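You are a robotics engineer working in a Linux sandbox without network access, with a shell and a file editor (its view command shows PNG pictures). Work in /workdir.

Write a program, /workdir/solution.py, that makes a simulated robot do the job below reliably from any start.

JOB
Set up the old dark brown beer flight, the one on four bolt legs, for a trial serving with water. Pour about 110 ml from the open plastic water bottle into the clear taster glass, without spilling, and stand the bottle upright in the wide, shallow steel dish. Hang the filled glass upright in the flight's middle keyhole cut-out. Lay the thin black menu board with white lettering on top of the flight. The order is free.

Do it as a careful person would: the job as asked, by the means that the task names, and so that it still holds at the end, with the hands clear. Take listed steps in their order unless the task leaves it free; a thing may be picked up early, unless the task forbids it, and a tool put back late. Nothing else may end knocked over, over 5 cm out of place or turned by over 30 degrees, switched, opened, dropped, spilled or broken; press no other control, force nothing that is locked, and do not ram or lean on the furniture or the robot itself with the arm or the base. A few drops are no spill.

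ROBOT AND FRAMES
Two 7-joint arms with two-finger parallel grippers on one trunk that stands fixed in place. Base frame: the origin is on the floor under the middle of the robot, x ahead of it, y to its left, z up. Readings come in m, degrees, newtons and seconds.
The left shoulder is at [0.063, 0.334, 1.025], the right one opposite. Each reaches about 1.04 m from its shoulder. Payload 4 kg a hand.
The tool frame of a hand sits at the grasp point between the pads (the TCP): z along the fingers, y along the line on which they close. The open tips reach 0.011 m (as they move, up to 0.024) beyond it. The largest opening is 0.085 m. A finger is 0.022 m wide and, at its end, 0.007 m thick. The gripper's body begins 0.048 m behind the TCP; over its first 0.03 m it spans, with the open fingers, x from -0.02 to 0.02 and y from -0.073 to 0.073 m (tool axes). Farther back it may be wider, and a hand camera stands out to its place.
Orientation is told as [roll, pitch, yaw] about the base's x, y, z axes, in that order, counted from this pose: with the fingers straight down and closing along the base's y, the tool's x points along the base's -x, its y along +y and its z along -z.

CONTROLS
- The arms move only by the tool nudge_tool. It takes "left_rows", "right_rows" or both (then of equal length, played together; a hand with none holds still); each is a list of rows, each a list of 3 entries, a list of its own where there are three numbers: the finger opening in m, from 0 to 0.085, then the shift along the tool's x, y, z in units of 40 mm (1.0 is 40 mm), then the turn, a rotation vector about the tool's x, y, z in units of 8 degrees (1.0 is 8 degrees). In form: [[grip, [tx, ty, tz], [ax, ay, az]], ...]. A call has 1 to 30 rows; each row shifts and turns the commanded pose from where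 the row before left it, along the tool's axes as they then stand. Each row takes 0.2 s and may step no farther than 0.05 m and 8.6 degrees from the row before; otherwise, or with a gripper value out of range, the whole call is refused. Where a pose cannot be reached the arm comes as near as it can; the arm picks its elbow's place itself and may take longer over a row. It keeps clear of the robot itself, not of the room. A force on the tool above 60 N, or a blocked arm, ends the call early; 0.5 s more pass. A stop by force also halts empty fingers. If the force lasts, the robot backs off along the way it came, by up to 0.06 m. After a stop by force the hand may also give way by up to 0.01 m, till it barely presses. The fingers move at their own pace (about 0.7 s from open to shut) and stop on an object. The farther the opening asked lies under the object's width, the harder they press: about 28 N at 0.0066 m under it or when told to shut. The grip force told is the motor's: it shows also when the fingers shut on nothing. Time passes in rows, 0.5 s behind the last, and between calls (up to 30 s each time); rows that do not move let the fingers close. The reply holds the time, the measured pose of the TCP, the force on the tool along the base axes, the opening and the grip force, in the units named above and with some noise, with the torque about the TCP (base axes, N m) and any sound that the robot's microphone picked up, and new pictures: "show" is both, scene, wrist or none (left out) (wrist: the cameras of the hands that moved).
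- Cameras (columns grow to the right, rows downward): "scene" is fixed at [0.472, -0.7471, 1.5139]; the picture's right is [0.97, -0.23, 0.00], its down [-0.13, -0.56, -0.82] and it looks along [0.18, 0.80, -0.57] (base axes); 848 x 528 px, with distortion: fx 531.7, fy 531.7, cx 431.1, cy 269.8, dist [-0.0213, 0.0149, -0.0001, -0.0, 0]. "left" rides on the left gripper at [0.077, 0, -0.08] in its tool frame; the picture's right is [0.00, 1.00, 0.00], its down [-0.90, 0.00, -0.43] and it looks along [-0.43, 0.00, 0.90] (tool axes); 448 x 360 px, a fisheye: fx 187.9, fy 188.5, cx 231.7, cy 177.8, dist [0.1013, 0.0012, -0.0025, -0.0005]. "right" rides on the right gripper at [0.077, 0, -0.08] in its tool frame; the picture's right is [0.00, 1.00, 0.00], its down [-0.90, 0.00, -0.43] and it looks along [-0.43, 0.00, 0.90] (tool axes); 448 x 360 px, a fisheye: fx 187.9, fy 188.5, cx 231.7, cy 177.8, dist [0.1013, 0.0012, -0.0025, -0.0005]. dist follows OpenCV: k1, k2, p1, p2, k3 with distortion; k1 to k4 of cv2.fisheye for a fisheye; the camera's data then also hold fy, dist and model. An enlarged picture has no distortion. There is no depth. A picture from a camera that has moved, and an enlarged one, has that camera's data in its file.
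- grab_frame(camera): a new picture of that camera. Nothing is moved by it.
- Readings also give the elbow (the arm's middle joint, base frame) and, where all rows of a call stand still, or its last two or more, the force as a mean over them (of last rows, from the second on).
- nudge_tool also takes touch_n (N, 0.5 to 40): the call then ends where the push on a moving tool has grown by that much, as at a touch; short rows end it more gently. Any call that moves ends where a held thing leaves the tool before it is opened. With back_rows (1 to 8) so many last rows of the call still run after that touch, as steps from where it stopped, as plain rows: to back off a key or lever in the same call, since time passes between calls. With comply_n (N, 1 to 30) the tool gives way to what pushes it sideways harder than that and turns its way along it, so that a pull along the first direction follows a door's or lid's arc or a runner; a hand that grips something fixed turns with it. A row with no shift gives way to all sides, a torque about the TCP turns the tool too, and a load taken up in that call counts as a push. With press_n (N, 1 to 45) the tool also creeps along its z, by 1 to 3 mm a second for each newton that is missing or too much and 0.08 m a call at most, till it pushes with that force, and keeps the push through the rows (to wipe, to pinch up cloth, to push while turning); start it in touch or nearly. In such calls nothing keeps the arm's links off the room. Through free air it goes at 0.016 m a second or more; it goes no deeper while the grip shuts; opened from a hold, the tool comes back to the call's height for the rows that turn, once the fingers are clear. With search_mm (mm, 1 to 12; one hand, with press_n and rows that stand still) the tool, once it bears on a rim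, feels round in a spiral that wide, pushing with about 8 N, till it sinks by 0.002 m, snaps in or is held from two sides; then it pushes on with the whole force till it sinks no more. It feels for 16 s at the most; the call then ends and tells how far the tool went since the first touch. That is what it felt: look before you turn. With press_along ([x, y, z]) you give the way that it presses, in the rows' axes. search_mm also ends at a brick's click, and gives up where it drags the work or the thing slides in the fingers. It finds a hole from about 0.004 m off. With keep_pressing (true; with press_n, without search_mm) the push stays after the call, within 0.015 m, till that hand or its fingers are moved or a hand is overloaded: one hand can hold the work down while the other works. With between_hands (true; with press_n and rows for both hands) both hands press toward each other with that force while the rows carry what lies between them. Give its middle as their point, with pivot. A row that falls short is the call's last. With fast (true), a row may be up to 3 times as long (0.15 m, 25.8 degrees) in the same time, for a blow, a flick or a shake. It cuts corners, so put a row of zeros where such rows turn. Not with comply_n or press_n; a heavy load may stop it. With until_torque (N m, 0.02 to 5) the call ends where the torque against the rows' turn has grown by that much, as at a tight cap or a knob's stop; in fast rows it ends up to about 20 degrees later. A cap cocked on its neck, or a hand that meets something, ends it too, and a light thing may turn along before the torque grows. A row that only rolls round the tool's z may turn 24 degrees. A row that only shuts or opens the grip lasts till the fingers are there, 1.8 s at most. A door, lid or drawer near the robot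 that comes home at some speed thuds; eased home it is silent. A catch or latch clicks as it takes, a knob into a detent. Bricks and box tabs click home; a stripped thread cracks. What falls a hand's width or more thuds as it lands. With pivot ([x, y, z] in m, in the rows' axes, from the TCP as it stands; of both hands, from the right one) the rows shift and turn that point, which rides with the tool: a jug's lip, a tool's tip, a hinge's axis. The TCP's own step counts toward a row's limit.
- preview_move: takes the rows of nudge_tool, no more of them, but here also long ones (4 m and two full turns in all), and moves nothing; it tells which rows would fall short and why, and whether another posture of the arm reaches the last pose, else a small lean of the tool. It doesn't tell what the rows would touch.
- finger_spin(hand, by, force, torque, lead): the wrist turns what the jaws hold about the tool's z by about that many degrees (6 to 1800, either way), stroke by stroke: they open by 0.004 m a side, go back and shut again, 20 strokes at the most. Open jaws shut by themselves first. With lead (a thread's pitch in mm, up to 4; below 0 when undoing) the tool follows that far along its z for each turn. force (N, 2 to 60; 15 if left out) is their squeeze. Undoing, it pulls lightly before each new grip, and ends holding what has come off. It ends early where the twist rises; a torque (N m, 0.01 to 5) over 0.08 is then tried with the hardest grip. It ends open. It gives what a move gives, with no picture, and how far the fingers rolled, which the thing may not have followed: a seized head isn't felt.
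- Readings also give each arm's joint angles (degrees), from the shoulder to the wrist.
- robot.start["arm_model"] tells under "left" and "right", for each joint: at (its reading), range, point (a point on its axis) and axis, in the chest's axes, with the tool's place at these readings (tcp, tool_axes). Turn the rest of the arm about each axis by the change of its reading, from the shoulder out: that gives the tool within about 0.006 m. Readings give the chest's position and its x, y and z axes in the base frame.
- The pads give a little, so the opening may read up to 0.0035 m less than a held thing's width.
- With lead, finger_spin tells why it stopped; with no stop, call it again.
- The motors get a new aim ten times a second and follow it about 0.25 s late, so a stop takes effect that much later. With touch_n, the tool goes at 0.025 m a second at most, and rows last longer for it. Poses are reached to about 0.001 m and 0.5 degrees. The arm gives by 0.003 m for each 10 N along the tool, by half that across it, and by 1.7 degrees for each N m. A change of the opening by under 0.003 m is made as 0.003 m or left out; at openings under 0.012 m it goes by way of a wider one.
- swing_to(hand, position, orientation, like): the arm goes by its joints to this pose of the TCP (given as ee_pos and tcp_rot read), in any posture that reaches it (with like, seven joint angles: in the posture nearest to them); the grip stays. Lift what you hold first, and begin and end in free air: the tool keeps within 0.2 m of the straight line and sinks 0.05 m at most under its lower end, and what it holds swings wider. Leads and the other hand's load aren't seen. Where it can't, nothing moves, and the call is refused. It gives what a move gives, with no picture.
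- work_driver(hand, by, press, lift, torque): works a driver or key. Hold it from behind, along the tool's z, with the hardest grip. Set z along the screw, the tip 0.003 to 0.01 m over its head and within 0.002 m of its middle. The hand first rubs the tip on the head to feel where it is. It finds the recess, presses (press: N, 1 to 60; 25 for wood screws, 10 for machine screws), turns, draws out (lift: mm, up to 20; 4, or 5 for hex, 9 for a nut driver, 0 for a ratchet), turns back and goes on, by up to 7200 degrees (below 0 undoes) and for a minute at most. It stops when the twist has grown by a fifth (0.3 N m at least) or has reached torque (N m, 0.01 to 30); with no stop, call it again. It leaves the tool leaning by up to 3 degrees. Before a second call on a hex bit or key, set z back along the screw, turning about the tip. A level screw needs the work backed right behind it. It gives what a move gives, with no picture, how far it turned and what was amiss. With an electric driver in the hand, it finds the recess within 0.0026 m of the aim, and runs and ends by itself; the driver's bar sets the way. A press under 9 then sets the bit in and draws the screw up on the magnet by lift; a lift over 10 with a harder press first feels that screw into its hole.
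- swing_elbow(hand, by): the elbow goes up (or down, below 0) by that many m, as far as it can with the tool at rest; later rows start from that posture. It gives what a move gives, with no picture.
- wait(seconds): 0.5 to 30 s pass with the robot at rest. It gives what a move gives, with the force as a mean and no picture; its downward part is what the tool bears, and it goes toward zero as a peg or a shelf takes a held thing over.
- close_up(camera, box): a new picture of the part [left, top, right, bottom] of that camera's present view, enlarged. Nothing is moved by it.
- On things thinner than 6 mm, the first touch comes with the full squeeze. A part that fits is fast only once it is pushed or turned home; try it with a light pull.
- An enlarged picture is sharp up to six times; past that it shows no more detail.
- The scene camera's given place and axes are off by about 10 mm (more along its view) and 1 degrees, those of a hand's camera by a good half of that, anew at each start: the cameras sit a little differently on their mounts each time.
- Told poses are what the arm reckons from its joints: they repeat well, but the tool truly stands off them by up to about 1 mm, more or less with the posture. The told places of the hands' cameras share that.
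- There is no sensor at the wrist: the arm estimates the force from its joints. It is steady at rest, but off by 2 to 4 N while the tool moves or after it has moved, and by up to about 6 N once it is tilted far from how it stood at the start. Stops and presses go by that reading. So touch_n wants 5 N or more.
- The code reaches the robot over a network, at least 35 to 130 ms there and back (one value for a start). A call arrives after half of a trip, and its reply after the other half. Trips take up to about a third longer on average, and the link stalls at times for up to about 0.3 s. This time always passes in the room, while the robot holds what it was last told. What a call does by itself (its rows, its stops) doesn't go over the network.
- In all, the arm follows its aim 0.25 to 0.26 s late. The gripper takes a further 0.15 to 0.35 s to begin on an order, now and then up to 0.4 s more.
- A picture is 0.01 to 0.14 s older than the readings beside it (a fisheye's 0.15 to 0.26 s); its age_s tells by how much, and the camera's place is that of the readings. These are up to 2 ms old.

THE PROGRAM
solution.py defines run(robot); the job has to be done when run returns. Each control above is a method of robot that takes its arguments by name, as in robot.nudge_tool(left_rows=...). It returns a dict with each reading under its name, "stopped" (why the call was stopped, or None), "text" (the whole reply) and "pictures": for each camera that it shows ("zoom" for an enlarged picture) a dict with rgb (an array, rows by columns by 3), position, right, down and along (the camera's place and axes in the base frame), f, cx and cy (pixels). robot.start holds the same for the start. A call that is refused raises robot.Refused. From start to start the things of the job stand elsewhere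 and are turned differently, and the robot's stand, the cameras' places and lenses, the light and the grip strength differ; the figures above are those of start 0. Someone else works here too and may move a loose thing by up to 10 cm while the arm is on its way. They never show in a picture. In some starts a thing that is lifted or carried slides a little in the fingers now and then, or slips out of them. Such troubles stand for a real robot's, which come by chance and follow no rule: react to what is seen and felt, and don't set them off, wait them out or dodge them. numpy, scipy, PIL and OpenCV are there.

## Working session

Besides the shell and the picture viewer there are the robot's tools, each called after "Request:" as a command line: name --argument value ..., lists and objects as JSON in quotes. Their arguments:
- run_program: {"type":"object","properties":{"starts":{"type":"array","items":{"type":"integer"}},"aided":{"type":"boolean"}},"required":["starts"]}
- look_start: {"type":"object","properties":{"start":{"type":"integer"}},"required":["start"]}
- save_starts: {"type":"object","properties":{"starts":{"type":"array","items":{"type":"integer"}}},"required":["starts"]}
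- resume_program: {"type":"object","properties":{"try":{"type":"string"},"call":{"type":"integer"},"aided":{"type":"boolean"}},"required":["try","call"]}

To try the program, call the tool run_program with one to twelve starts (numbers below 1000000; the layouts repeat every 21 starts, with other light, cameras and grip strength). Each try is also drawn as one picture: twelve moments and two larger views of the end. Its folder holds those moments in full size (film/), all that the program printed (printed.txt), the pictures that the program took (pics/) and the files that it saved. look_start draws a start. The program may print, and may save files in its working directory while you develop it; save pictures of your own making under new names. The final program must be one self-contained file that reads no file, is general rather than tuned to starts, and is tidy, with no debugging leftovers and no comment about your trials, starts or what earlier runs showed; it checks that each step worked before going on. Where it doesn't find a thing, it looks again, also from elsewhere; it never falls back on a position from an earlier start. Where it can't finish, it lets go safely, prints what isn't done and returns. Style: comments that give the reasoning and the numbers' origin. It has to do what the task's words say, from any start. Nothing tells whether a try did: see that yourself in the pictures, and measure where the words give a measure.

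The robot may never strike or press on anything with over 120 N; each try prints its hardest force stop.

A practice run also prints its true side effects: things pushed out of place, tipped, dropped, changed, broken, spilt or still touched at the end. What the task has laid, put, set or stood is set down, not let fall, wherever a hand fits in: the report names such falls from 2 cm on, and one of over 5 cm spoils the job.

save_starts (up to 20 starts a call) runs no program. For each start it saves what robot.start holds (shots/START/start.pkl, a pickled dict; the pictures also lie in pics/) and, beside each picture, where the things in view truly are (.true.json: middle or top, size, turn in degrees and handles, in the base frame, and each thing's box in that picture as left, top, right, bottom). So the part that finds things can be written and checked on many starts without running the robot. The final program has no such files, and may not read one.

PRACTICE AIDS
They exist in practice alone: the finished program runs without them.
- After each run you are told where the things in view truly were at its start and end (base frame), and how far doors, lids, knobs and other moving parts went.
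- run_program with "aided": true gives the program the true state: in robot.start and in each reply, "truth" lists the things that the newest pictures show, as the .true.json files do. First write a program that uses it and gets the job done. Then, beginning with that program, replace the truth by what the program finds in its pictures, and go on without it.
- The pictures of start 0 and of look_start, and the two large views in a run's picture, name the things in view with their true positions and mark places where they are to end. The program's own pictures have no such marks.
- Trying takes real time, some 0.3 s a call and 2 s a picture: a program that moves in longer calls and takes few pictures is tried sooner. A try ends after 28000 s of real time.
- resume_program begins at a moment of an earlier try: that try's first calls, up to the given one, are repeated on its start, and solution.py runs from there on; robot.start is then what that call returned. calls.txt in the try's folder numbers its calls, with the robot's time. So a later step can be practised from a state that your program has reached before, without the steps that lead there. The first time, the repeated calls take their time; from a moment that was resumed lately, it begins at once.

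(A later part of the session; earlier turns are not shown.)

```bash
cd /workdir; cat src/p2_vision.py
```

```text
# --------------------------------------------------------------------------
# Pictures
# --------------------------------------------------------------------------

class View:
    """An enlarged picture of a hand camera: it is sharp and has no distortion."""

    def __init__(self, picture, mount):
        self.rgb = np.asarray(picture["rgb"], np.uint8)
        self.f, self.centre = picture["f"], np.array([picture["cx"], picture["cy"]])
        u, _, v = np.linalg.svd(np.c_[picture["right"], picture["down"], picture["along"]])
        self.told = frame(picture["position"], u @ v)
        self.mount = mount  # shift and rotation vector; one array for all views of a camera
        # In the logarithm a contrast counts alike in light and shade; 12 keeps the grain of black out.
        self.log = np.log(self.rgb.astype(np.float32) + 12)
        self.fields = {}

    @property
    def pose(self):
        return self.told @ frame(self.mount[:3], Rotation.from_rotvec(self.mount[3:]).as_matrix())

    def project(self, points):
        pose = self.pose.astype(np.float32)
        local = (points.astype(np.float32).reshape(-1, 3) - pose[:3, 3]) @ pose[:3, :3]
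        pixels = local[:, :2] * (self.f / np.maximum(local[:, 2:], 1e-4)) + self.centre.astype(np.float32)
        return pixels.reshape(points.shape[:-1] + (2,))

    def inside(self, pixels):
        height, width = self.rgb.shape[:2]
        u, v = pixels[..., 0], pixels[..., 1]
        return (u > 1) & (u < width - 2) & (v > 1) & (v < height - 2)

    @staticmethod
    def sample(image, pixels):
        """The image's values at a (rows, columns, 2) array of pixels."""
        return cv2.remap(image, np.clip(pixels, -9, 9999), None, cv2.INTER_LINEAR)

    def edges(self, blur):
        """Edge strength against its surroundings, as a vector at twice the edge's angle.

        With the angle doubled, a dark-to-light and a light-to-dark edge agree, which
        glass and steel need, and clutter of all directions cancels.
        """
        if 0 not in self.fields:
            smooth = cv2.GaussianBlur(self.log, (0, 0), 0.8)
            dx, dy = cv2.Scharr(smooth, -1, 1, 0), cv2.Scharr(smooth, -1, 0, 1)
            xx, yy, xy = (dx * dx).sum(2), (dy * dy).sum(2), (dx * dy).sum(2)
            size = np.sqrt(xx + yy) + 1e-6
            scale = size * (cv2.GaussianBlur(size, (0, 0), 3) + 1.5 * np.median(size))
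            self.fields[0] = np.dstack([(yy - xx) / scale, -2 * xy / scale]).astype(np.float32)
        blur = int(min(round(blur), 8))
        if blur not in self.fields:
            self.fields[blur] = cv2.GaussianBlur(self.fields[0], (0, 0), blur)
        return self.fields[blur]

    def mask(self, tint):
        """1 where hue, saturation and brightness lie within the tint's bounds."""
        if tint not in self.fields:
            hsv = cv2.cvtColor(cv2.GaussianBlur(self.rgb.astype(np.float32) / 255, (0, 0), 0.6), cv2.COLOR_RGB2HSV)
            low, high = np.array(tint, float).T
            self.fields[tint] = ((hsv >= low) & (hsv <= high)).all(2).astype(np.float32)
        return self.fields[tint]


def calibrate(views, mounts):
    """Corrects both cameras' mounts in place and returns the bench's height.

    The cameras sit about 5 mm and 0.5 degrees off their told places. The rays to a
    spot that two views share have to meet, and that fixes the mounts.
    """
    sift = cv2.SIFT_create(contrastThreshold=0.015, enable_precise_upscale=True)
    rays, marks = [], []
    for view in views:
        grey = cv2.createCLAHE(2.0, (4, 4)).apply(cv2.cvtColor(view.rgb, cv2.COLOR_RGB2GRAY))
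        spots, described = sift.detectAndCompute(grey, None)
        ray = np.c_[(np.array([s.pt for s in spots]) - view.centre) / view.f, np.ones(len(spots))]
        rays.append(ray / np.linalg.norm(ray, axis=1, keepdims=True))
        marks.append(np.sqrt(described / described.sum(1, keepdims=True)))
    pairs = [(i, j, rays[i][best.queryIdx], rays[j][best.trainIdx])
             for i, j in itertools.combinations(range(len(views)), 2)
             for best, second in cv2.BFMatcher().knnMatch(marks[i], marks[j], 2)
             if best.distance < 0.8 * second.distance]
    first, second, ray_a, ray_b = map(np.array, zip(*pairs))

    def meet(values):
        """For each pair: the angle by which the rays miss, their meeting point, range and parallax."""
        mounts[:] = values.reshape(mounts.shape)
        poses = np.array([view.pose for view in views])
        a = np.einsum("nij,nj->ni", poses[first, :3, :3], ray_a)
        b = np.einsum("nij,nj->ni", poses[second, :3, :3], ray_b)
        base = place(poses[second]) - place(poses[first])
        normal, side_a, side_b = np.cross(a, b), np.cross(base, a), np.cross(base, b)
        miss = (normal * base).sum(1) / np.sqrt((side_a ** 2 + side_b ** 2).sum(1) + 1e-12)
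        sine = np.linalg.norm(normal, axis=1) + 1e-9
        range_a, range_b = (side_b * normal).sum(1) / sine ** 2, (side_a * normal).sum(1) / sine ** 2
        return miss, place(poses[first]) + a * range_a[:, None], np.minimum(range_a, range_b), sine

    values = np.zeros(mounts.size)
    spread = np.tile([0.005] * 3 + [0.009] * 3, len(mounts))
    for limit in (0.04, 0.01, 0.004):  # radians: from the mounts' error down to one pixel
        miss, points, distance, sine = meet(values)
        good = (abs(miss) < limit) & (distance > 0.15) & (distance < 1.5) & (sine > 0.1)
        good &= points[:, 2] > 0.7
        values = least_squares(lambda v: np.r_[meet(v)[0][good] * 4 / limit, v / spread],
                               values, loss="cauchy", x_scale=spread).x
    _, points, _, sine = meet(values)
    # The bench is the lowest level on which many of the spots lie.
    heights = np.sort(points[good & (sine > 0.25), 2])
    crowded = heights[:-20][heights[20:] - heights[:-20] < 0.004]
    if len(crowded) == 0:
        raise Trouble("the pictures share too few spots to show the bench")
    return np.median(heights[abs(heights - crowded[0] - 0.003) < 0.008])


# --------------------------------------------------------------------------
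# The things. Sizes are in m, as measured in enlarged pictures; a thing's own
# frame has its origin in the middle of its foot and z upward.
# --------------------------------------------------------------------------

def circle(radius, height, degrees):
    radius, height, angle = np.broadcast_arrays(radius, height, np.radians(degrees))
    return np.stack([radius * np.cos(angle), radius * np.sin(angle), height], -1)


def strokes(points):
    """A line through the points as short strokes (..., n, 2, 3)."""
    return np.stack([points[..., :-1, :], points[..., 1:, :]], -2)


def polygon(corners, spacing):
    corners = np.array(corners, float)
    sides = [np.linspace(a, b, 1 + int(np.ceil(np.linalg.norm(b - a) / spacing)))
             for a, b in zip(corners, np.roll(corners, -1, 0))]
    return np.concatenate([strokes(side) for side in sides])


def hoop(radius, height, count=24):
    """A level circle. Its strokes are kept short so that their middles lie on it."""
    return circle(radius, height, np.linspace(0, 360, count, endpoint=False)[:, None] + [-1, 1])


class Round:
    """A thing of revolution. profile: (height, outer radius) from the foot up."""

    turns = (0,)
    hoops = ()  # (radius, height) of circles that show all round
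    bands = ()  # the same, of circles that show on the near side only
    sides = 6   # strokes for each side of the silhouette

    def radius(self, height):
        return np.interp(height, *np.transpose(self.profile))

    @property
    def height(self):
        return self.profile[-1][0]

    @property
    def half(self):
        return np.full(2, max(radius for _, radius in self.profile))

    def outline(self, eyes):
        """Strokes (len(eyes), n, 2, 3) along the edges seen from each eye."""
        facing = azimuth_of(eyes)[:, None, None]
        parts = [np.broadcast_to(hoop(r, z, 20), (len(eyes), 20, 2, 3)) for r, z in self.hoops]
        near = np.linspace(-65, 65, 7)[:, None] + [-1, 1]
        parts += [circle(r, z, facing + near) for r, z in self.bands]
        # The silhouette runs where the wall's normal is square to the line of sight.
        z = self.height * np.linspace(0.1, 0.85, self.sides)[:, None] + [-0.002, 0.002]
        r = self.radius(z)
        slope = np.diff(r) / np.diff(z)
        cosine = (r + slope * (eyes[:, 2, None, None] - z)) / np.hypot(*eyes[:, :2].T)[:, None, None]
        angle = np.degrees(np.arccos(np.clip(cosine, -0.9, 0.9)))
        parts += [circle(r, z, facing + angle), circle(r, z, facing - angle)]
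        return np.concatenate(parts, 1)


class Glass(Round):
    name = "glass"
    profile = [(0, 0.021), (0.105, 0.0333)]
    bore = [(0.0095, 0.0196), (0.105, 0.0307)]  # (height, inner radius)
    hoops = [(0.0333, 0.104), (0.0305, 0.104)]
    bands = [(0.021, 0.001), (0.0195, 0.0095)]
    sides = 10
    size = 0.06

    def outline(self, eyes):
        """From right above, as the holding hand sees it, the floor shows in place of the silhouette."""
        outline = super().outline(eyes)
        above = np.hypot(*eyes[:, :2].T) < 0.3 * eyes[:, 2]
        rim = 20 * len(self.hoops)
        outline[above, rim:] = hoop(*self.bands[1], outline.shape[1] - rim)
        return outline


class Bottle(Round):
    name = "bottle"
    profile = [(0, 0.028), (0.012, 0.0315), (0.07, 0.0323), (0.134, 0.032), (0.15, 0.027), (0.17, 0.0193),
               (0.187, 0.013), (0.196, 0.016), (0.202, 0.016), (0.213, 0.0125)]
    hoops = [(0.012, 0.2125)]
    bands = [(0.0157, 0.2015), (0.0157, 0.197), (0.032, 0.1095), (0.032, 0.064)]  # neck ring, label
    sides = 12
    size = 0.1
    patch = circle(0.015, 0.199, np.arange(0, 360, 45))  # the yellow ring on its neck
    tint, tinted_share = ((34, 65), (0.35, 1), (0.25, 1)), 0.1


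class Neck(Round):
    """The bottle's top, from the yellow ring up."""

    on_bottle = frame(0.197 * Z)
    profile = [(0, 0.0157), (0.0047, 0.0157), (0.0055, 0.0135), (0.016, 0.0128)]
    hoops = [(0.0123, 0.0155)]
    bands = [(0.0155, 0), (0.0155, 0.0045)]
    size = 0.03


class Dish(Round):
    name = "dish"
    profile = [(0, 0.066), (0.042, 0.075)]
    hoops = [(0.0745, 0.042), (0.0735, 0.042)]
    bands = []
    sides = 0
    size = 0.08


class Board:
    name = "menu board"
    turns = range(-90, 90, 5)
    half = np.array([0.025, 0.1])  # its length lies along its y
    height = 0.002
    size = 0.1
    rim = polygon([(-0.025, -0.1, 0), (0.025, -0.1, 0), (0.025, 0.1, 0), (-0.025, 0.1, 0)], 0.0125) + 0.001 * Z
    patch = combinations((-0.016, 0.016), np.linspace(-0.08, 0.08, 4), (0.002,)).T  # beside its lettering
    tint, tinted_share = ((0, 360), (0, 0.3), (0, 0.5)), 0.3

    def outline(self, eyes):
        return np.broadcast_to(self.rim, (len(eyes),) + self.rim.shape)


class Flight:
    name = "flight"
    turns = range(-45, 46, 3)
    half = np.array([0.08, 0.15])  # its length lies along its y, the keyholes open toward -x
    under, height = 0.089, 0.109   # the plank's faces over the bench
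    size = 0.15
    keyhole_x, keyhole_pitch, keyhole_radius, neck = -0.031, 0.087, 0.027, 0.0225
    bolts = [(-0.056, 0.135), (-0.058, -0.133), (0.060, 0.133), (0.058, -0.125)]
    patch = combinations((-0.035, 0.005, 0.04), (-0.13, -0.0435, 0.0435, 0.13), (0.109,)).T  # between the keyholes
    # Its reddish brown has a hue of 20 degrees; the oak flight and the bench have 30 and are lighter.
    tint, tinted_share = ((5, 26), (0.2, 0.7), (0.15, 0.7)), 0.4

    def __init__(self):
        (x, y), corners = self.half, []
        mouth = 180 - np.degrees(np.arcsin(self.neck / self.keyhole_radius))
        for middle in self.keyhole_pitch * np.array([1, 0, -1]):
            arc = circle(self.keyhole_radius, 0, np.linspace(mouth, -mouth, 11)) + [self.keyhole_x, middle, 0]
            corners += [(-x, middle + self.neck, 0), *arc, (-x, middle - self.neck, 0)]
        self.rim = polygon(corners + [(-x, -y, 0), (x, -y, 0), (x, y, 0), (-x, y, 0)], 0.02)
        self.heads = np.concatenate([hoop(0.011, self.height + 0.001, 6) + [*bolt, 0] for bolt in self.bolts])

    def outline(self, eyes):
        # Of a side that faces the eye the lower edge stands out against the bench, else the upper.
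        outward = np.cross(self.rim[:, 1] - self.rim[:, 0], Z)
        faces = ((eyes[:, None] - self.rim[:, 0]) * outward).sum(2) > 0
        rim = self.rim + np.where(faces, self.under + 0.002, self.height - 0.002)[..., None, None] * Z
        return np.concatenate([rim, np.broadcast_to(self.heads, (len(eyes),) + self.heads.shape)], 1)


GLASS, BOTTLE, NECK, DISH, BOARD, FLIGHT = Glass(), Bottle(), Neck(), Dish(), Board(), Flight()


def match(thing, poses, views, slack=0.0):
    """How well the thing's outline lies on edges, for each pose; slack (m) forgives an offset."""
    total, weight = np.zeros(len(poses)), np.zeros(len(poses))
    for view in views:
        eye = place(view.pose)
        eyes = np.einsum("nji,nj->ni", poses[:, :3, :3], eye - place(poses))
        outline = thing.outline(eyes)
        ends = view.project(apply(poses, outline.reshape(len(poses), -1, 3))).reshape(outline.shape[:-1] + (2,))
        middle, way = (ends[:, :, 0] + ends[:, :, 1]) / 2, ends[:, :, 1] - ends[:, :, 0]
        distance = np.median(np.linalg.norm(eyes - [0, 0, thing.height], axis=1))
        field = view.sample(view.edges(slack * view.f / distance), middle)
        du, dv = way[..., 0], way[..., 1]
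        along = (field[..., 0] * (du * du - dv * dv) + field[..., 1] * 2 * du * dv) / (du * du + dv * dv + 1e-9)
        seen = view.inside(middle)
        total += (along * seen).mean(1)
        weight += seen.mean(1)
    # A place that hardly shows must not win by a few chance edges.
    return total / np.maximum(weight, max(0.7, 0.35 * len(views)))


def refine(thing, pose, views, freedom, steps=(0.004, 0.002, 0.001, 0.0004), pivot=None):
    """Climbs to the best match. freedom lists shifts (0-2) and turns (3-5) in the pivot's axes."""
    pivot = pose if pivot is None else pivot
    own = inverse(pivot) @ pose
    moves = np.zeros((3 ** len(freedom), 6))
    moves[:, freedom] = combinations(*[(0, -1, 1)] * len(freedom)).T
    for step in steps:
        trials = frame(moves[:, :3] * step, Rotation.from_rotvec(moves[:, 3:] * step / thing.size).as_matrix())
        for _ in range(8):
            scores = match(thing, pivot @ trials @ own, views, slack=0.6 * step)
            pivot = pivot @ trials[scores.argmax()]
            if scores.argmax() == 0:
                break
    pose = pivot @ own
    return pose, match(thing, pose[None], views)[0]


def tinted(thing, poses, views, points=None):
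    """The share of the thing's patch, or of other points, that has its colour, for each pose."""
    total, weight = np.zeros(len(poses)), np.zeros(len(poses))
    for view in views:
        pixels = view.project(apply(poses, thing.patch if points is None else points))
        seen = view.inside(pixels)
        total += (view.sample(view.mask(thing.tint), pixels) * seen).mean(1)
        weight += seen.mean(1)
    return total / np.maximum(weight, 1)


def search(thing, views, corner, opposite, rest, plausible, by_colour):
    """The best poses, with their scores, within a rectangle. rest is a pose that gives the height and lean."""
    step = 0.005 if len(thing.turns) == 1 else 0.007
    x, y = np.meshgrid(*[np.arange(a, b, step) for a, b in zip(corner, opposite)])
    places, poses = frame(np.c_[x.ravel(), y.ravel(), np.full(x.size, place(rest)[2])]), []
    for angle in thing.turns:
        turned = places @ turn(Z, angle) @ frame(axes=rest[:3, :3])
        poses.append(turned[tinted(thing, turned, views) > thing.tinted_share] if by_colour else turned)
    poses = np.concatenate(poses)
    if len(poses) == 0:
        return []
    batches = np.array_split(poses, 1 + len(poses) // 1000)
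    scores = np.concatenate([match(thing, batch, views, slack=0.6 * step) for batch in batches])
    found = []
    while len(found) < 6 and scores.max() > 0:
        pose = poses[scores.argmax()]
        scores[np.linalg.norm(place(poses) - place(pose), axis=1) < 0.015] = 0
        if plausible(pose):
            found.append(refine(thing, pose, views, [0, 1] if len(thing.turns) == 1 else [0, 1, 5]))
    return found


def held_bottle(tool, pose, views):
    """Where the held bottle is, or None. The holding hand's view comes first.

    That camera is 5 cm from the neck. The yellow ring shows the neck's direction and its
    edges the range, to about 2 mm, which is what a pour needs. The bottle's outline then
    only has to tell how it has swivelled.
    """
    facing = azimuth_of(place(inverse(pose) @ views[0].pose))
    near, sides = facing + np.linspace(-70, 70, 9), facing + np.repeat([-75, 75], 5)
    on_ring = np.r_[circle(0.0153, 0.198, near), circle(0.0153, 0.2005, near)]
    off_ring = np.r_[circle(0.0157, 0.195, near), circle(0.0172, 0.199, sides)]
    along, across = np.arange(-0.032, 0.0321, 0.001), np.arange(-0.002, 0.0021, 0.001)
    poses = frame(combinations(along, across, along).T @ tool[:3, :3].T) @ pose
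    yellow = tinted(BOTTLE, poses, views[:1], on_ring) - tinted(BOTTLE, poses, views[:1], off_ring)
    if yellow.max() < 0.5:
        return None
    likely = yellow > 0.6 * yellow.max()
    necks = poses[likely] @ NECK.on_bottle
    neck = necks[(match(NECK, necks, views, slack=0.0005) + 0.5 * yellow[likely]).argmax()]
    neck = refine(NECK, neck, views, [0, 1, 2], steps=(0.0004,))[0]
    note('ring %.2f neck %.2f' % (yellow.max(), match(NECK, neck[None], views)[0]))
    swivel = np.arange(-15, 15.1, 0.5)
    poses = frame(place(neck)) @ turn(tool[:3, 1], swivel) @ frame(axes=neck[:3, :3]) @ inverse(NECK.on_bottle)
    return poses[(match(BOTTLE, poses, views, slack=0.001) - abs(swivel) / 100).argmax()]


def held_glass(tool, pose, views):
    """Where the held glass is, or None. It can slide any way along the pads and swivel between them."""
    steps = np.arange(-0.018, 0.0181, 0.0015)
    x, z, swivel = combinations(steps, steps, np.arange(-12, 12.1, 2))
    poses = tool @ frame(np.c_[x, 0 * x, z]) @ turn(Y, swivel) @ inverse(tool) @ pose
    best = (match(GLASS, poses, views, slack=0.001) - abs(swivel) / 200).argmax()
    pose, score = refine(GLASS, poses[best], views, [0, 1, 2, 4], steps=(0.001, 0.0004), pivot=tool)
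    note('glass score %.2f' % score)
    return pose if score > 0.25 else None
```

```bash
cd /workdir; cat src/p3_motion.py
```

```text
# --------------------------------------------------------------------------
# Room to move. What moves is a set of spheres (x, y, z, radius); what stands
# is a set of upright blocks (x, y, yaw, half x, half y, corner radius, foot, top).
# --------------------------------------------------------------------------

def block(pose, half, foot, top, radius=0.0, middle=(0, 0)):
    x, y, z = apply(pose, np.array([[*middle, 0.0]]))[0]
    return [x, y, np.arctan2(pose[1, 0], pose[0, 0]), *half, radius, z + foot, z + top]


def blocks_around(spheres):
    x, y, z, r = np.reshape(spheres, (-1, 4)).T
    return np.c_[x, y, 0 * x, 0 * x, 0 * x, r, z - r, z + r]


def carried(pose, spheres):
    points = apply(pose, spheres[:, :3])
    return np.concatenate([points, np.broadcast_to(spheres[:, 3:], points.shape[:-1] + (1,))], -1)


def clearance(spheres, blocks):
    """For sets of spheres (n, m, 4): the least distance (n, len(blocks)) to each block."""
    x, y, z, radius = np.moveaxis(spheres.astype(np.float32), -1, 0)[..., None]
    bx, by, yaw, half_x, half_y, corner, foot, top = np.asarray(blocks, np.float32).T
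    dx, dy, cos, sin = x - bx, y - by, np.cos(yaw), np.sin(yaw)
    u, v = np.maximum(abs(dx * cos + dy * sin) - half_x, 0), np.maximum(abs(dy * cos - dx * sin) - half_y, 0)
    level, plumb = np.maximum(np.sqrt(u * u + v * v) - corner, 0), np.maximum(np.maximum(foot - z, z - top), 0)
    return (np.sqrt(level * level + plumb * plumb) - radius).min(-2)


def crowding(room):
    """The cost of passing close: none from 25 mm on, and no way at all under 2 mm."""
    nearest = np.sort(room, -1)[..., :3]
    cost = ((np.maximum(0.025 - nearest, 0) / 0.008) ** 2).sum(-1)
    return np.where(nearest[..., 0] < 0.002, np.inf, cost)


OPEN = 0.085


def fingertip(opening):
    """How far the tips reach past the TCP: 0.011 m when open, 0.024 shut, on a link 0.057 long."""
    return np.sqrt(0.057 ** 2 - (opening / 2 - 0.005) ** 2) - 0.032


def hand_spheres(opening):
    y, tip = opening / 2, fingertip(opening)
    finger = np.array([(-0.006, y + 0.004, tip - 0.005, 0.005), (0.006, y + 0.004, tip - 0.005, 0.005),
                       (0, y + 0.006, -0.006, 0.012), (0, y + 0.011, -0.032, 0.016),
                       (0, y / 2 + 0.031, -0.063, 0.021), (0.06, 0.02, -0.155, 0.03)])
    body = [(0, 0, -0.068, 0.022), (0, 0, -0.105, 0.043), (-0.038, 0, -0.11, 0.026), (-0.038, 0, -0.135, 0.026),
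            (0.083, 0, -0.093, 0.027), (0, 0, -0.15, 0.047), (0, 0, -0.2, 0.047), (0, 0, -0.25, 0.05)]
    return np.r_[finger, finger * [1, -1, 1, 1], body]


def skin(thing):
    """Points on a thing's surface, as spheres without a radius."""
    if thing is BOARD:
        points = thing.rim[::2, 0]
    else:
        heights = np.linspace(0, thing.height, 2 + int(thing.height / 0.03))[:, None]
        points = circle(thing.radius(heights), heights, np.arange(0, 360, 45)).reshape(-1, 3)
    return np.c_[points, np.zeros(len(points))]


# --------------------------------------------------------------------------
# An arm with its hand and camera
# --------------------------------------------------------------------------

class Arm:
    WIDE = (90, 10, 374, 250)  # the part of the fisheye picture above the fingers, about 100 degrees

    def __init__(self, robot, side, readings, mount):
        self.robot, self.side, self.readings, self.mount = robot, side, readings, mount
        self.sign = 1 if side == "left" else -1
        model = readings["arm_model"][side]
        chest = frame(readings["chest position"], np.transpose(readings["chest axes"]))
        self.zero = np.array(model["at"], float)
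        self.limits = np.array(model["range"], float).T
        self.limits[0, 3] = 12  # an elbow straighter than this gains under 4 mm, less than the model's error
        self.points = apply(chest, np.array(model["point"], float))
        self.axes = np.array(model["axis"], float) @ chest[:3, :3].T
        self.axes /= np.linalg.norm(self.axes, axis=1, keepdims=True)
        self.tool = chest @ frame(model["tcp"], np.transpose(model["tool_axes"]))
        self.aim = self.pose  # rows count from the commanded pose, not the measured one
        self.lens = readings["pictures"][side]
        self.camera = inverse(self.pose) @ View(self.lens, mount).told
        self.opening = OPEN
        self.thing = self.grip = None  # what it holds, and the tool's pose in that thing's frame
        self.slipped = False
        self.settled = True
        self.failed_swings = []

    # ---- readings

    @property
    def pose(self):
        axes = Rotation.from_euler("xyz", self.readings[self.side + "_tcp_rot"], degrees=True).as_matrix()
        return frame(self.readings[self.side + "_ee_pos"], axes @ FINGERS_DOWN)

    @property
    def joints(self):
        return np.array(self.readings[self.side + "_joint angles"], float)

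    @property
    def width(self):
        return self.readings[self.side + "_grip_width"]

    @property
    def holding(self):
        """The fingers are told to shut well under the thing's width, so they tell when it is gone."""
        return self.thing is not None and not self.slipped and self.width > self.opening + 0.004

    def call(self, control, **arguments):
        try:
            reply = getattr(self.robot, control)(**arguments)
        except self.robot.Refused as refusal:
            raise Trouble(f"{control} was refused: {refusal}")
        self.readings.update(reply)
        self.slipped |= "left the tool" in str(reply.get("stopped"))
        return reply

    # ---- the arm's model, for many postures at once

    def forward(self, joints):
        """Tool poses, and the joints' points and axes."""
        pose, points, axes = np.eye(4), [], []
        for angle, point, axis in zip(np.radians(joints - self.zero).T, self.points, self.axes):
            cross = np.cross(np.eye(3), axis)
            spin = np.eye(3) + np.sin(angle)[:, None, None] * cross + (1 - np.cos(angle))[:, None, None] * (cross @ cross)
            pose = pose @ frame(point - spin @ point, spin)
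            points.append(pose[:, :3, :3] @ point + place(pose))
            axes.append(pose[:, :3, :3] @ axis)
        return pose @ self.tool, np.stack(points, 1), np.stack(axes, 1)

    def solve(self, joints, goals, rounds=3, elbow_up=False):
        """The least joint motion to the goals, which is how the arm follows rows; and the miss (m)."""
        for left in range(rounds, -1, -1):
            pose, points, axes = self.forward(joints)
            twist = rotation_vector(goals[:, :3, :3] @ np.swapaxes(pose[:, :3, :3], 1, 2))
            miss = np.c_[place(goals) - place(pose), 0.3 * twist]  # 0.3 m: the hand's length
            if left == 0:
                return joints, np.linalg.norm(miss, axis=1)
            rates = np.concatenate([np.cross(axes, place(pose)[:, None] - points), 0.3 * axes], 2)
            wish = np.zeros_like(joints)
            if elbow_up and left > 4:
                wish[:, 2] = -0.5 * np.radians(joints[:, 2])
                miss -= np.einsum("nji,nj->ni", rates, wish)
            effort = np.linalg.solve(np.swapaxes(rates, 1, 2) @ rates + 1e-4 * np.eye(6), miss[..., None])
            step = np.degrees(wish + (rates @ effort)[..., 0])
            step *= 20 / np.maximum(abs(step).max(1, keepdims=True), 20)
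            joints = np.clip(joints + step, *self.limits)

    def link_spheres(self, joints):
        points = self.forward(joints)[1]
        shoulder, elbow, wrist = points[:, 1:2], points[:, 3:4], points[:, 5:6]
        shares = np.linspace(0, 1, 5)[:, None]
        centres = np.concatenate([shoulder + shares[:4] * (elbow - shoulder), elbow + shares * (wrist - elbow)], 1)
        return np.concatenate([centres, np.full(centres.shape[:2] + (1,), 0.058)], 2)

    def body(self):
        """The hand and what it holds, as spheres in the tool's frame."""
        if self.thing is None:
            return hand_spheres(max(self.width, self.opening))
        return np.r_[hand_spheres(self.width), carried(inverse(self.grip), skin(self.thing))]

    def blocks(self, poses=None, joints=None):
        """The room this arm takes up, now or at the given poses."""
        poses, joints = (self.pose[None], self.joints[None]) if poses is None else (poses, joints)
        spheres = hand_spheres(self.width)
        if self.thing in (BOTTLE, GLASS):
            heights = np.arange(0.02, self.thing.height, 0.04)
            core = np.c_[0 * heights, 0 * heights, heights, self.thing.radius(heights)]
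            spheres = np.r_[spheres, carried(inverse(self.grip), core)]
        return blocks_around(np.concatenate([carried(poses, spheres), self.link_spheres(joints)], 1))

    # ---- choosing between routes

    def strain(self, joints):
        """The cost of postures near a joint's limit, or with the wrist straight, where it may whip round."""
        spare = np.minimum(joints - self.limits[0], self.limits[1] - joints).min(1)
        return (np.maximum(14 - spare, 0) / 4) ** 2 + (np.maximum(16 - abs(joints[:, 5]), 0) / 5) ** 2

    def rate_swing(self, goals, blocks, start=None):
        """For each goal the best posture with the elbow up, and the cost of swinging there."""
        start = np.broadcast_to(self.joints if start is None else start, (len(goals), 7))
        wrists = (0, 50), (0, -40), (-70, 50), (70, 50)
        seeds = [start] + [np.tile([0.0, 10, 0, 90, roll, bend, -40 - roll], (len(goals), 1)) for roll, bend in wrists]
        ends, costs = [], []
        for seed in seeds:
            end, miss = self.solve(seed, goals, rounds=24, elbow_up=True)
            cost = np.where(miss < 0.002, self.strain(end), np.inf)
            cost += ((end - start) ** 2).sum(1) / 200 ** 2 + (end[:, 4] / 130) ** 2
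            cost += (np.minimum(end[:, 1], 0) / 25) ** 2 + (end[:, 2] / 25) ** 2  # elbow behind or aside
            room = np.inf
            for joints in np.linspace(start, end, 13)[1:]:
                spheres = np.concatenate([carried(self.forward(joints)[0], self.body()), self.link_spheres(joints)], 1)
                room = np.minimum(room, clearance(spheres, blocks))
            ends.append(end)
            costs.append(cost + crowding(room))
        shunned = sum(8.0 * (gap(goals, goal)[0] < 0.05) for goal in self.failed_swings)
        return np.array(ends)[np.argmin(costs, 0), np.arange(len(goals))], np.min(costs, 0) + shunned

    def rate_route(self, legs, cost, poses=None, joints=None):
        """Adds to each candidate's cost that of its legs: (goals, moving spheres, blocks).

        Also gives, for each leg, the tool's poses and the joint angles along it.
        """
        cost = np.array(cost, float)
        poses = np.broadcast_to(self.aim if poses is None else poses, (len(cost), 4, 4))
        joints = np.array(np.broadcast_to(self.joints if joints is None else joints, (len(cost), 7)))
        strain, tight, tracks = np.zeros(len(cost)), np.zeros(len(cost)), []
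        for goals, spheres, blocks in legs:
            goals, live = np.broadcast_to(goals, poses.shape), np.isfinite(cost + strain + tight)
            if not live.any():
                break
            distance, angle = gap(poses[live], goals[live])
            steps = 1 + int(max(distance.max() / 0.025, angle.max() / 9))
            ways, postures, room = blend(poses, goals, np.arange(1, steps + 1) / steps), [], np.inf
            for way in ways[:, live]:
                joints[live], miss = self.solve(joints[live], way)
                strain[live] = np.maximum(strain[live], np.where(miss < 0.003, self.strain(joints[live]), np.inf))
                moving = np.concatenate([carried(way, spheres), self.link_spheres(joints[live])], 1)
                room = np.minimum(room, clearance(moving, blocks))
                postures.append(joints.copy())
            tight[live] = np.maximum(tight[live], crowding(room))
            tracks.append((ways, np.array(postures)))
            poses = goals
        return cost + strain + tight, tracks

    # ---- moving

    def rows(self, poses):
        rows = []
        for pose in poses:
            step = inverse(self.aim) @ pose
            spin = np.degrees(rotation_vector(step[:3, :3]))
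            rows.append([self.opening, (place(step) / 0.04).tolist(), (spin / 8).tolist()])
            self.aim = pose
        return rows

    def follow(self, poses, **options):
        """Runs through the poses, 0.2 s to each. Gives the reason if the robot stopped early."""
        self.settled = False
        for start in range(0, len(poses), 30):
            rows = self.rows(poses[start:start + 30])
            stopped = self.call("nudge_tool", **{self.side + "_rows": rows}, **options)["stopped"]
            distance, angle = gap(self.pose, self.aim)
            if stopped or distance > 0.008 or angle > 4:
                self.aim = self.pose
                return stopped or f"it fell short by {distance:.3f} m and {angle:.0f} degrees"
        return None

    def trace(self, poses):
        stopped = self.follow(poses)
        if stopped:
            raise Trouble(f"the {self.side} arm stopped: {stopped}")

    def go(self, *goals, pace=None):
        """Goes straight from goal to goal, easing in and out; pace is m and degrees a row at most."""
        stride, spin = pace or ((0.04, 8) if self.thing is None else (0.02, 5))
        poses = [self.aim]
        for goal in goals:
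            distance, angle = gap(poses[-1], goal)
            count = 1 + int(1.5 * max(distance / stride, angle / spin))
            shares = np.arange(1, count + 1) / count
            poses += list(blend(poses[-1], goal, shares ** 2 * (3 - 2 * shares)))
        self.trace(poses[1:])

    def swing(self, goal, joints):
        """Turns all joints evenly into a posture.

        Past 0.2 m from the straight line or 0.05 m under it, swing_to would refuse or go
        another way than the one that was checked, so a wide arc is made in thirds.
        """
        postures = np.linspace(self.joints, joints, 7)
        tools = np.r_[self.forward(postures[:-1])[0], goal[None]]
        off = place(tools) - np.linspace(place(tools[0]), place(goal), 7)
        wide = np.linalg.norm(off, axis=1).max() > 0.17 or off[:, 2].min() < -0.04
        self.failed_swings.append(goal)  # until it has worked
        for stop in (2, 4, 6) if wide else (6,):
            angles = Rotation.from_matrix(tools[stop, :3, :3] @ FINGERS_DOWN).as_euler("xyz", degrees=True)
            reply = self.call("swing_to", hand=self.side, position=place(tools[stop]).tolist(),
                              orientation=angles.tolist(), like=postures[stop].tolist())
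            note('swing %s %d off %s' % (self.side, stop, (self.joints - postures[stop]).round()))
            self.aim, self.settled = tools[stop], False
            if reply["stopped"]:
                self.aim = self.pose
                raise Trouble(f"the {self.side} arm stopped in a swing: {reply['stopped']}")
        self.failed_swings.pop()

    def set_opening(self, opening):
        """The second and third row cover the gripper's late start, up to 0.75 s."""
        self.opening = opening
        self.call("nudge_tool", **{self.side + "_rows": self.rows([self.aim] * 3)})

    # ---- looking

    def look(self, box=WIDE):
        if not self.settled:  # a picture is up to 0.26 s older than the camera's told place
            self.call("wait", seconds=0.5)
            self.settled = True
        reply = self.call("close_up", camera=self.side, box=[int(edge) for edge in box])
        return View(reply["pictures"]["zoom"], self.mount)

    def box_around(self, thing, pose, margin):
        """The part of the fisheye picture that holds the thing, with a margin (m) all round."""
        sides = [(-half - margin, half + margin) for half in thing.half]
        points = apply(pose, combinations(*sides, (-margin / 2, thing.height + margin / 2)).T)
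        x, y, z = apply(inverse(self.pose @ self.camera), points).T
        radius = np.hypot(x, y) + 1e-9
        angle = np.minimum(np.arctan2(radius, z), 1.0)  # farther out an enlargement is too stretched
        scale = self.lens["f"] * angle * (1 + self.lens["dist"][0] * angle ** 2) / radius
        pixels = np.c_[self.lens["cx"] + scale * x, self.lens["cy"] + scale * y]
        size = np.array(np.shape(self.lens["rgb"])[1::-1])
        low = np.clip(pixels.min(0) - 4, 0, size - 60)
        return (*low, *np.clip(pixels.max(0) + 4, low + 60, size))
```

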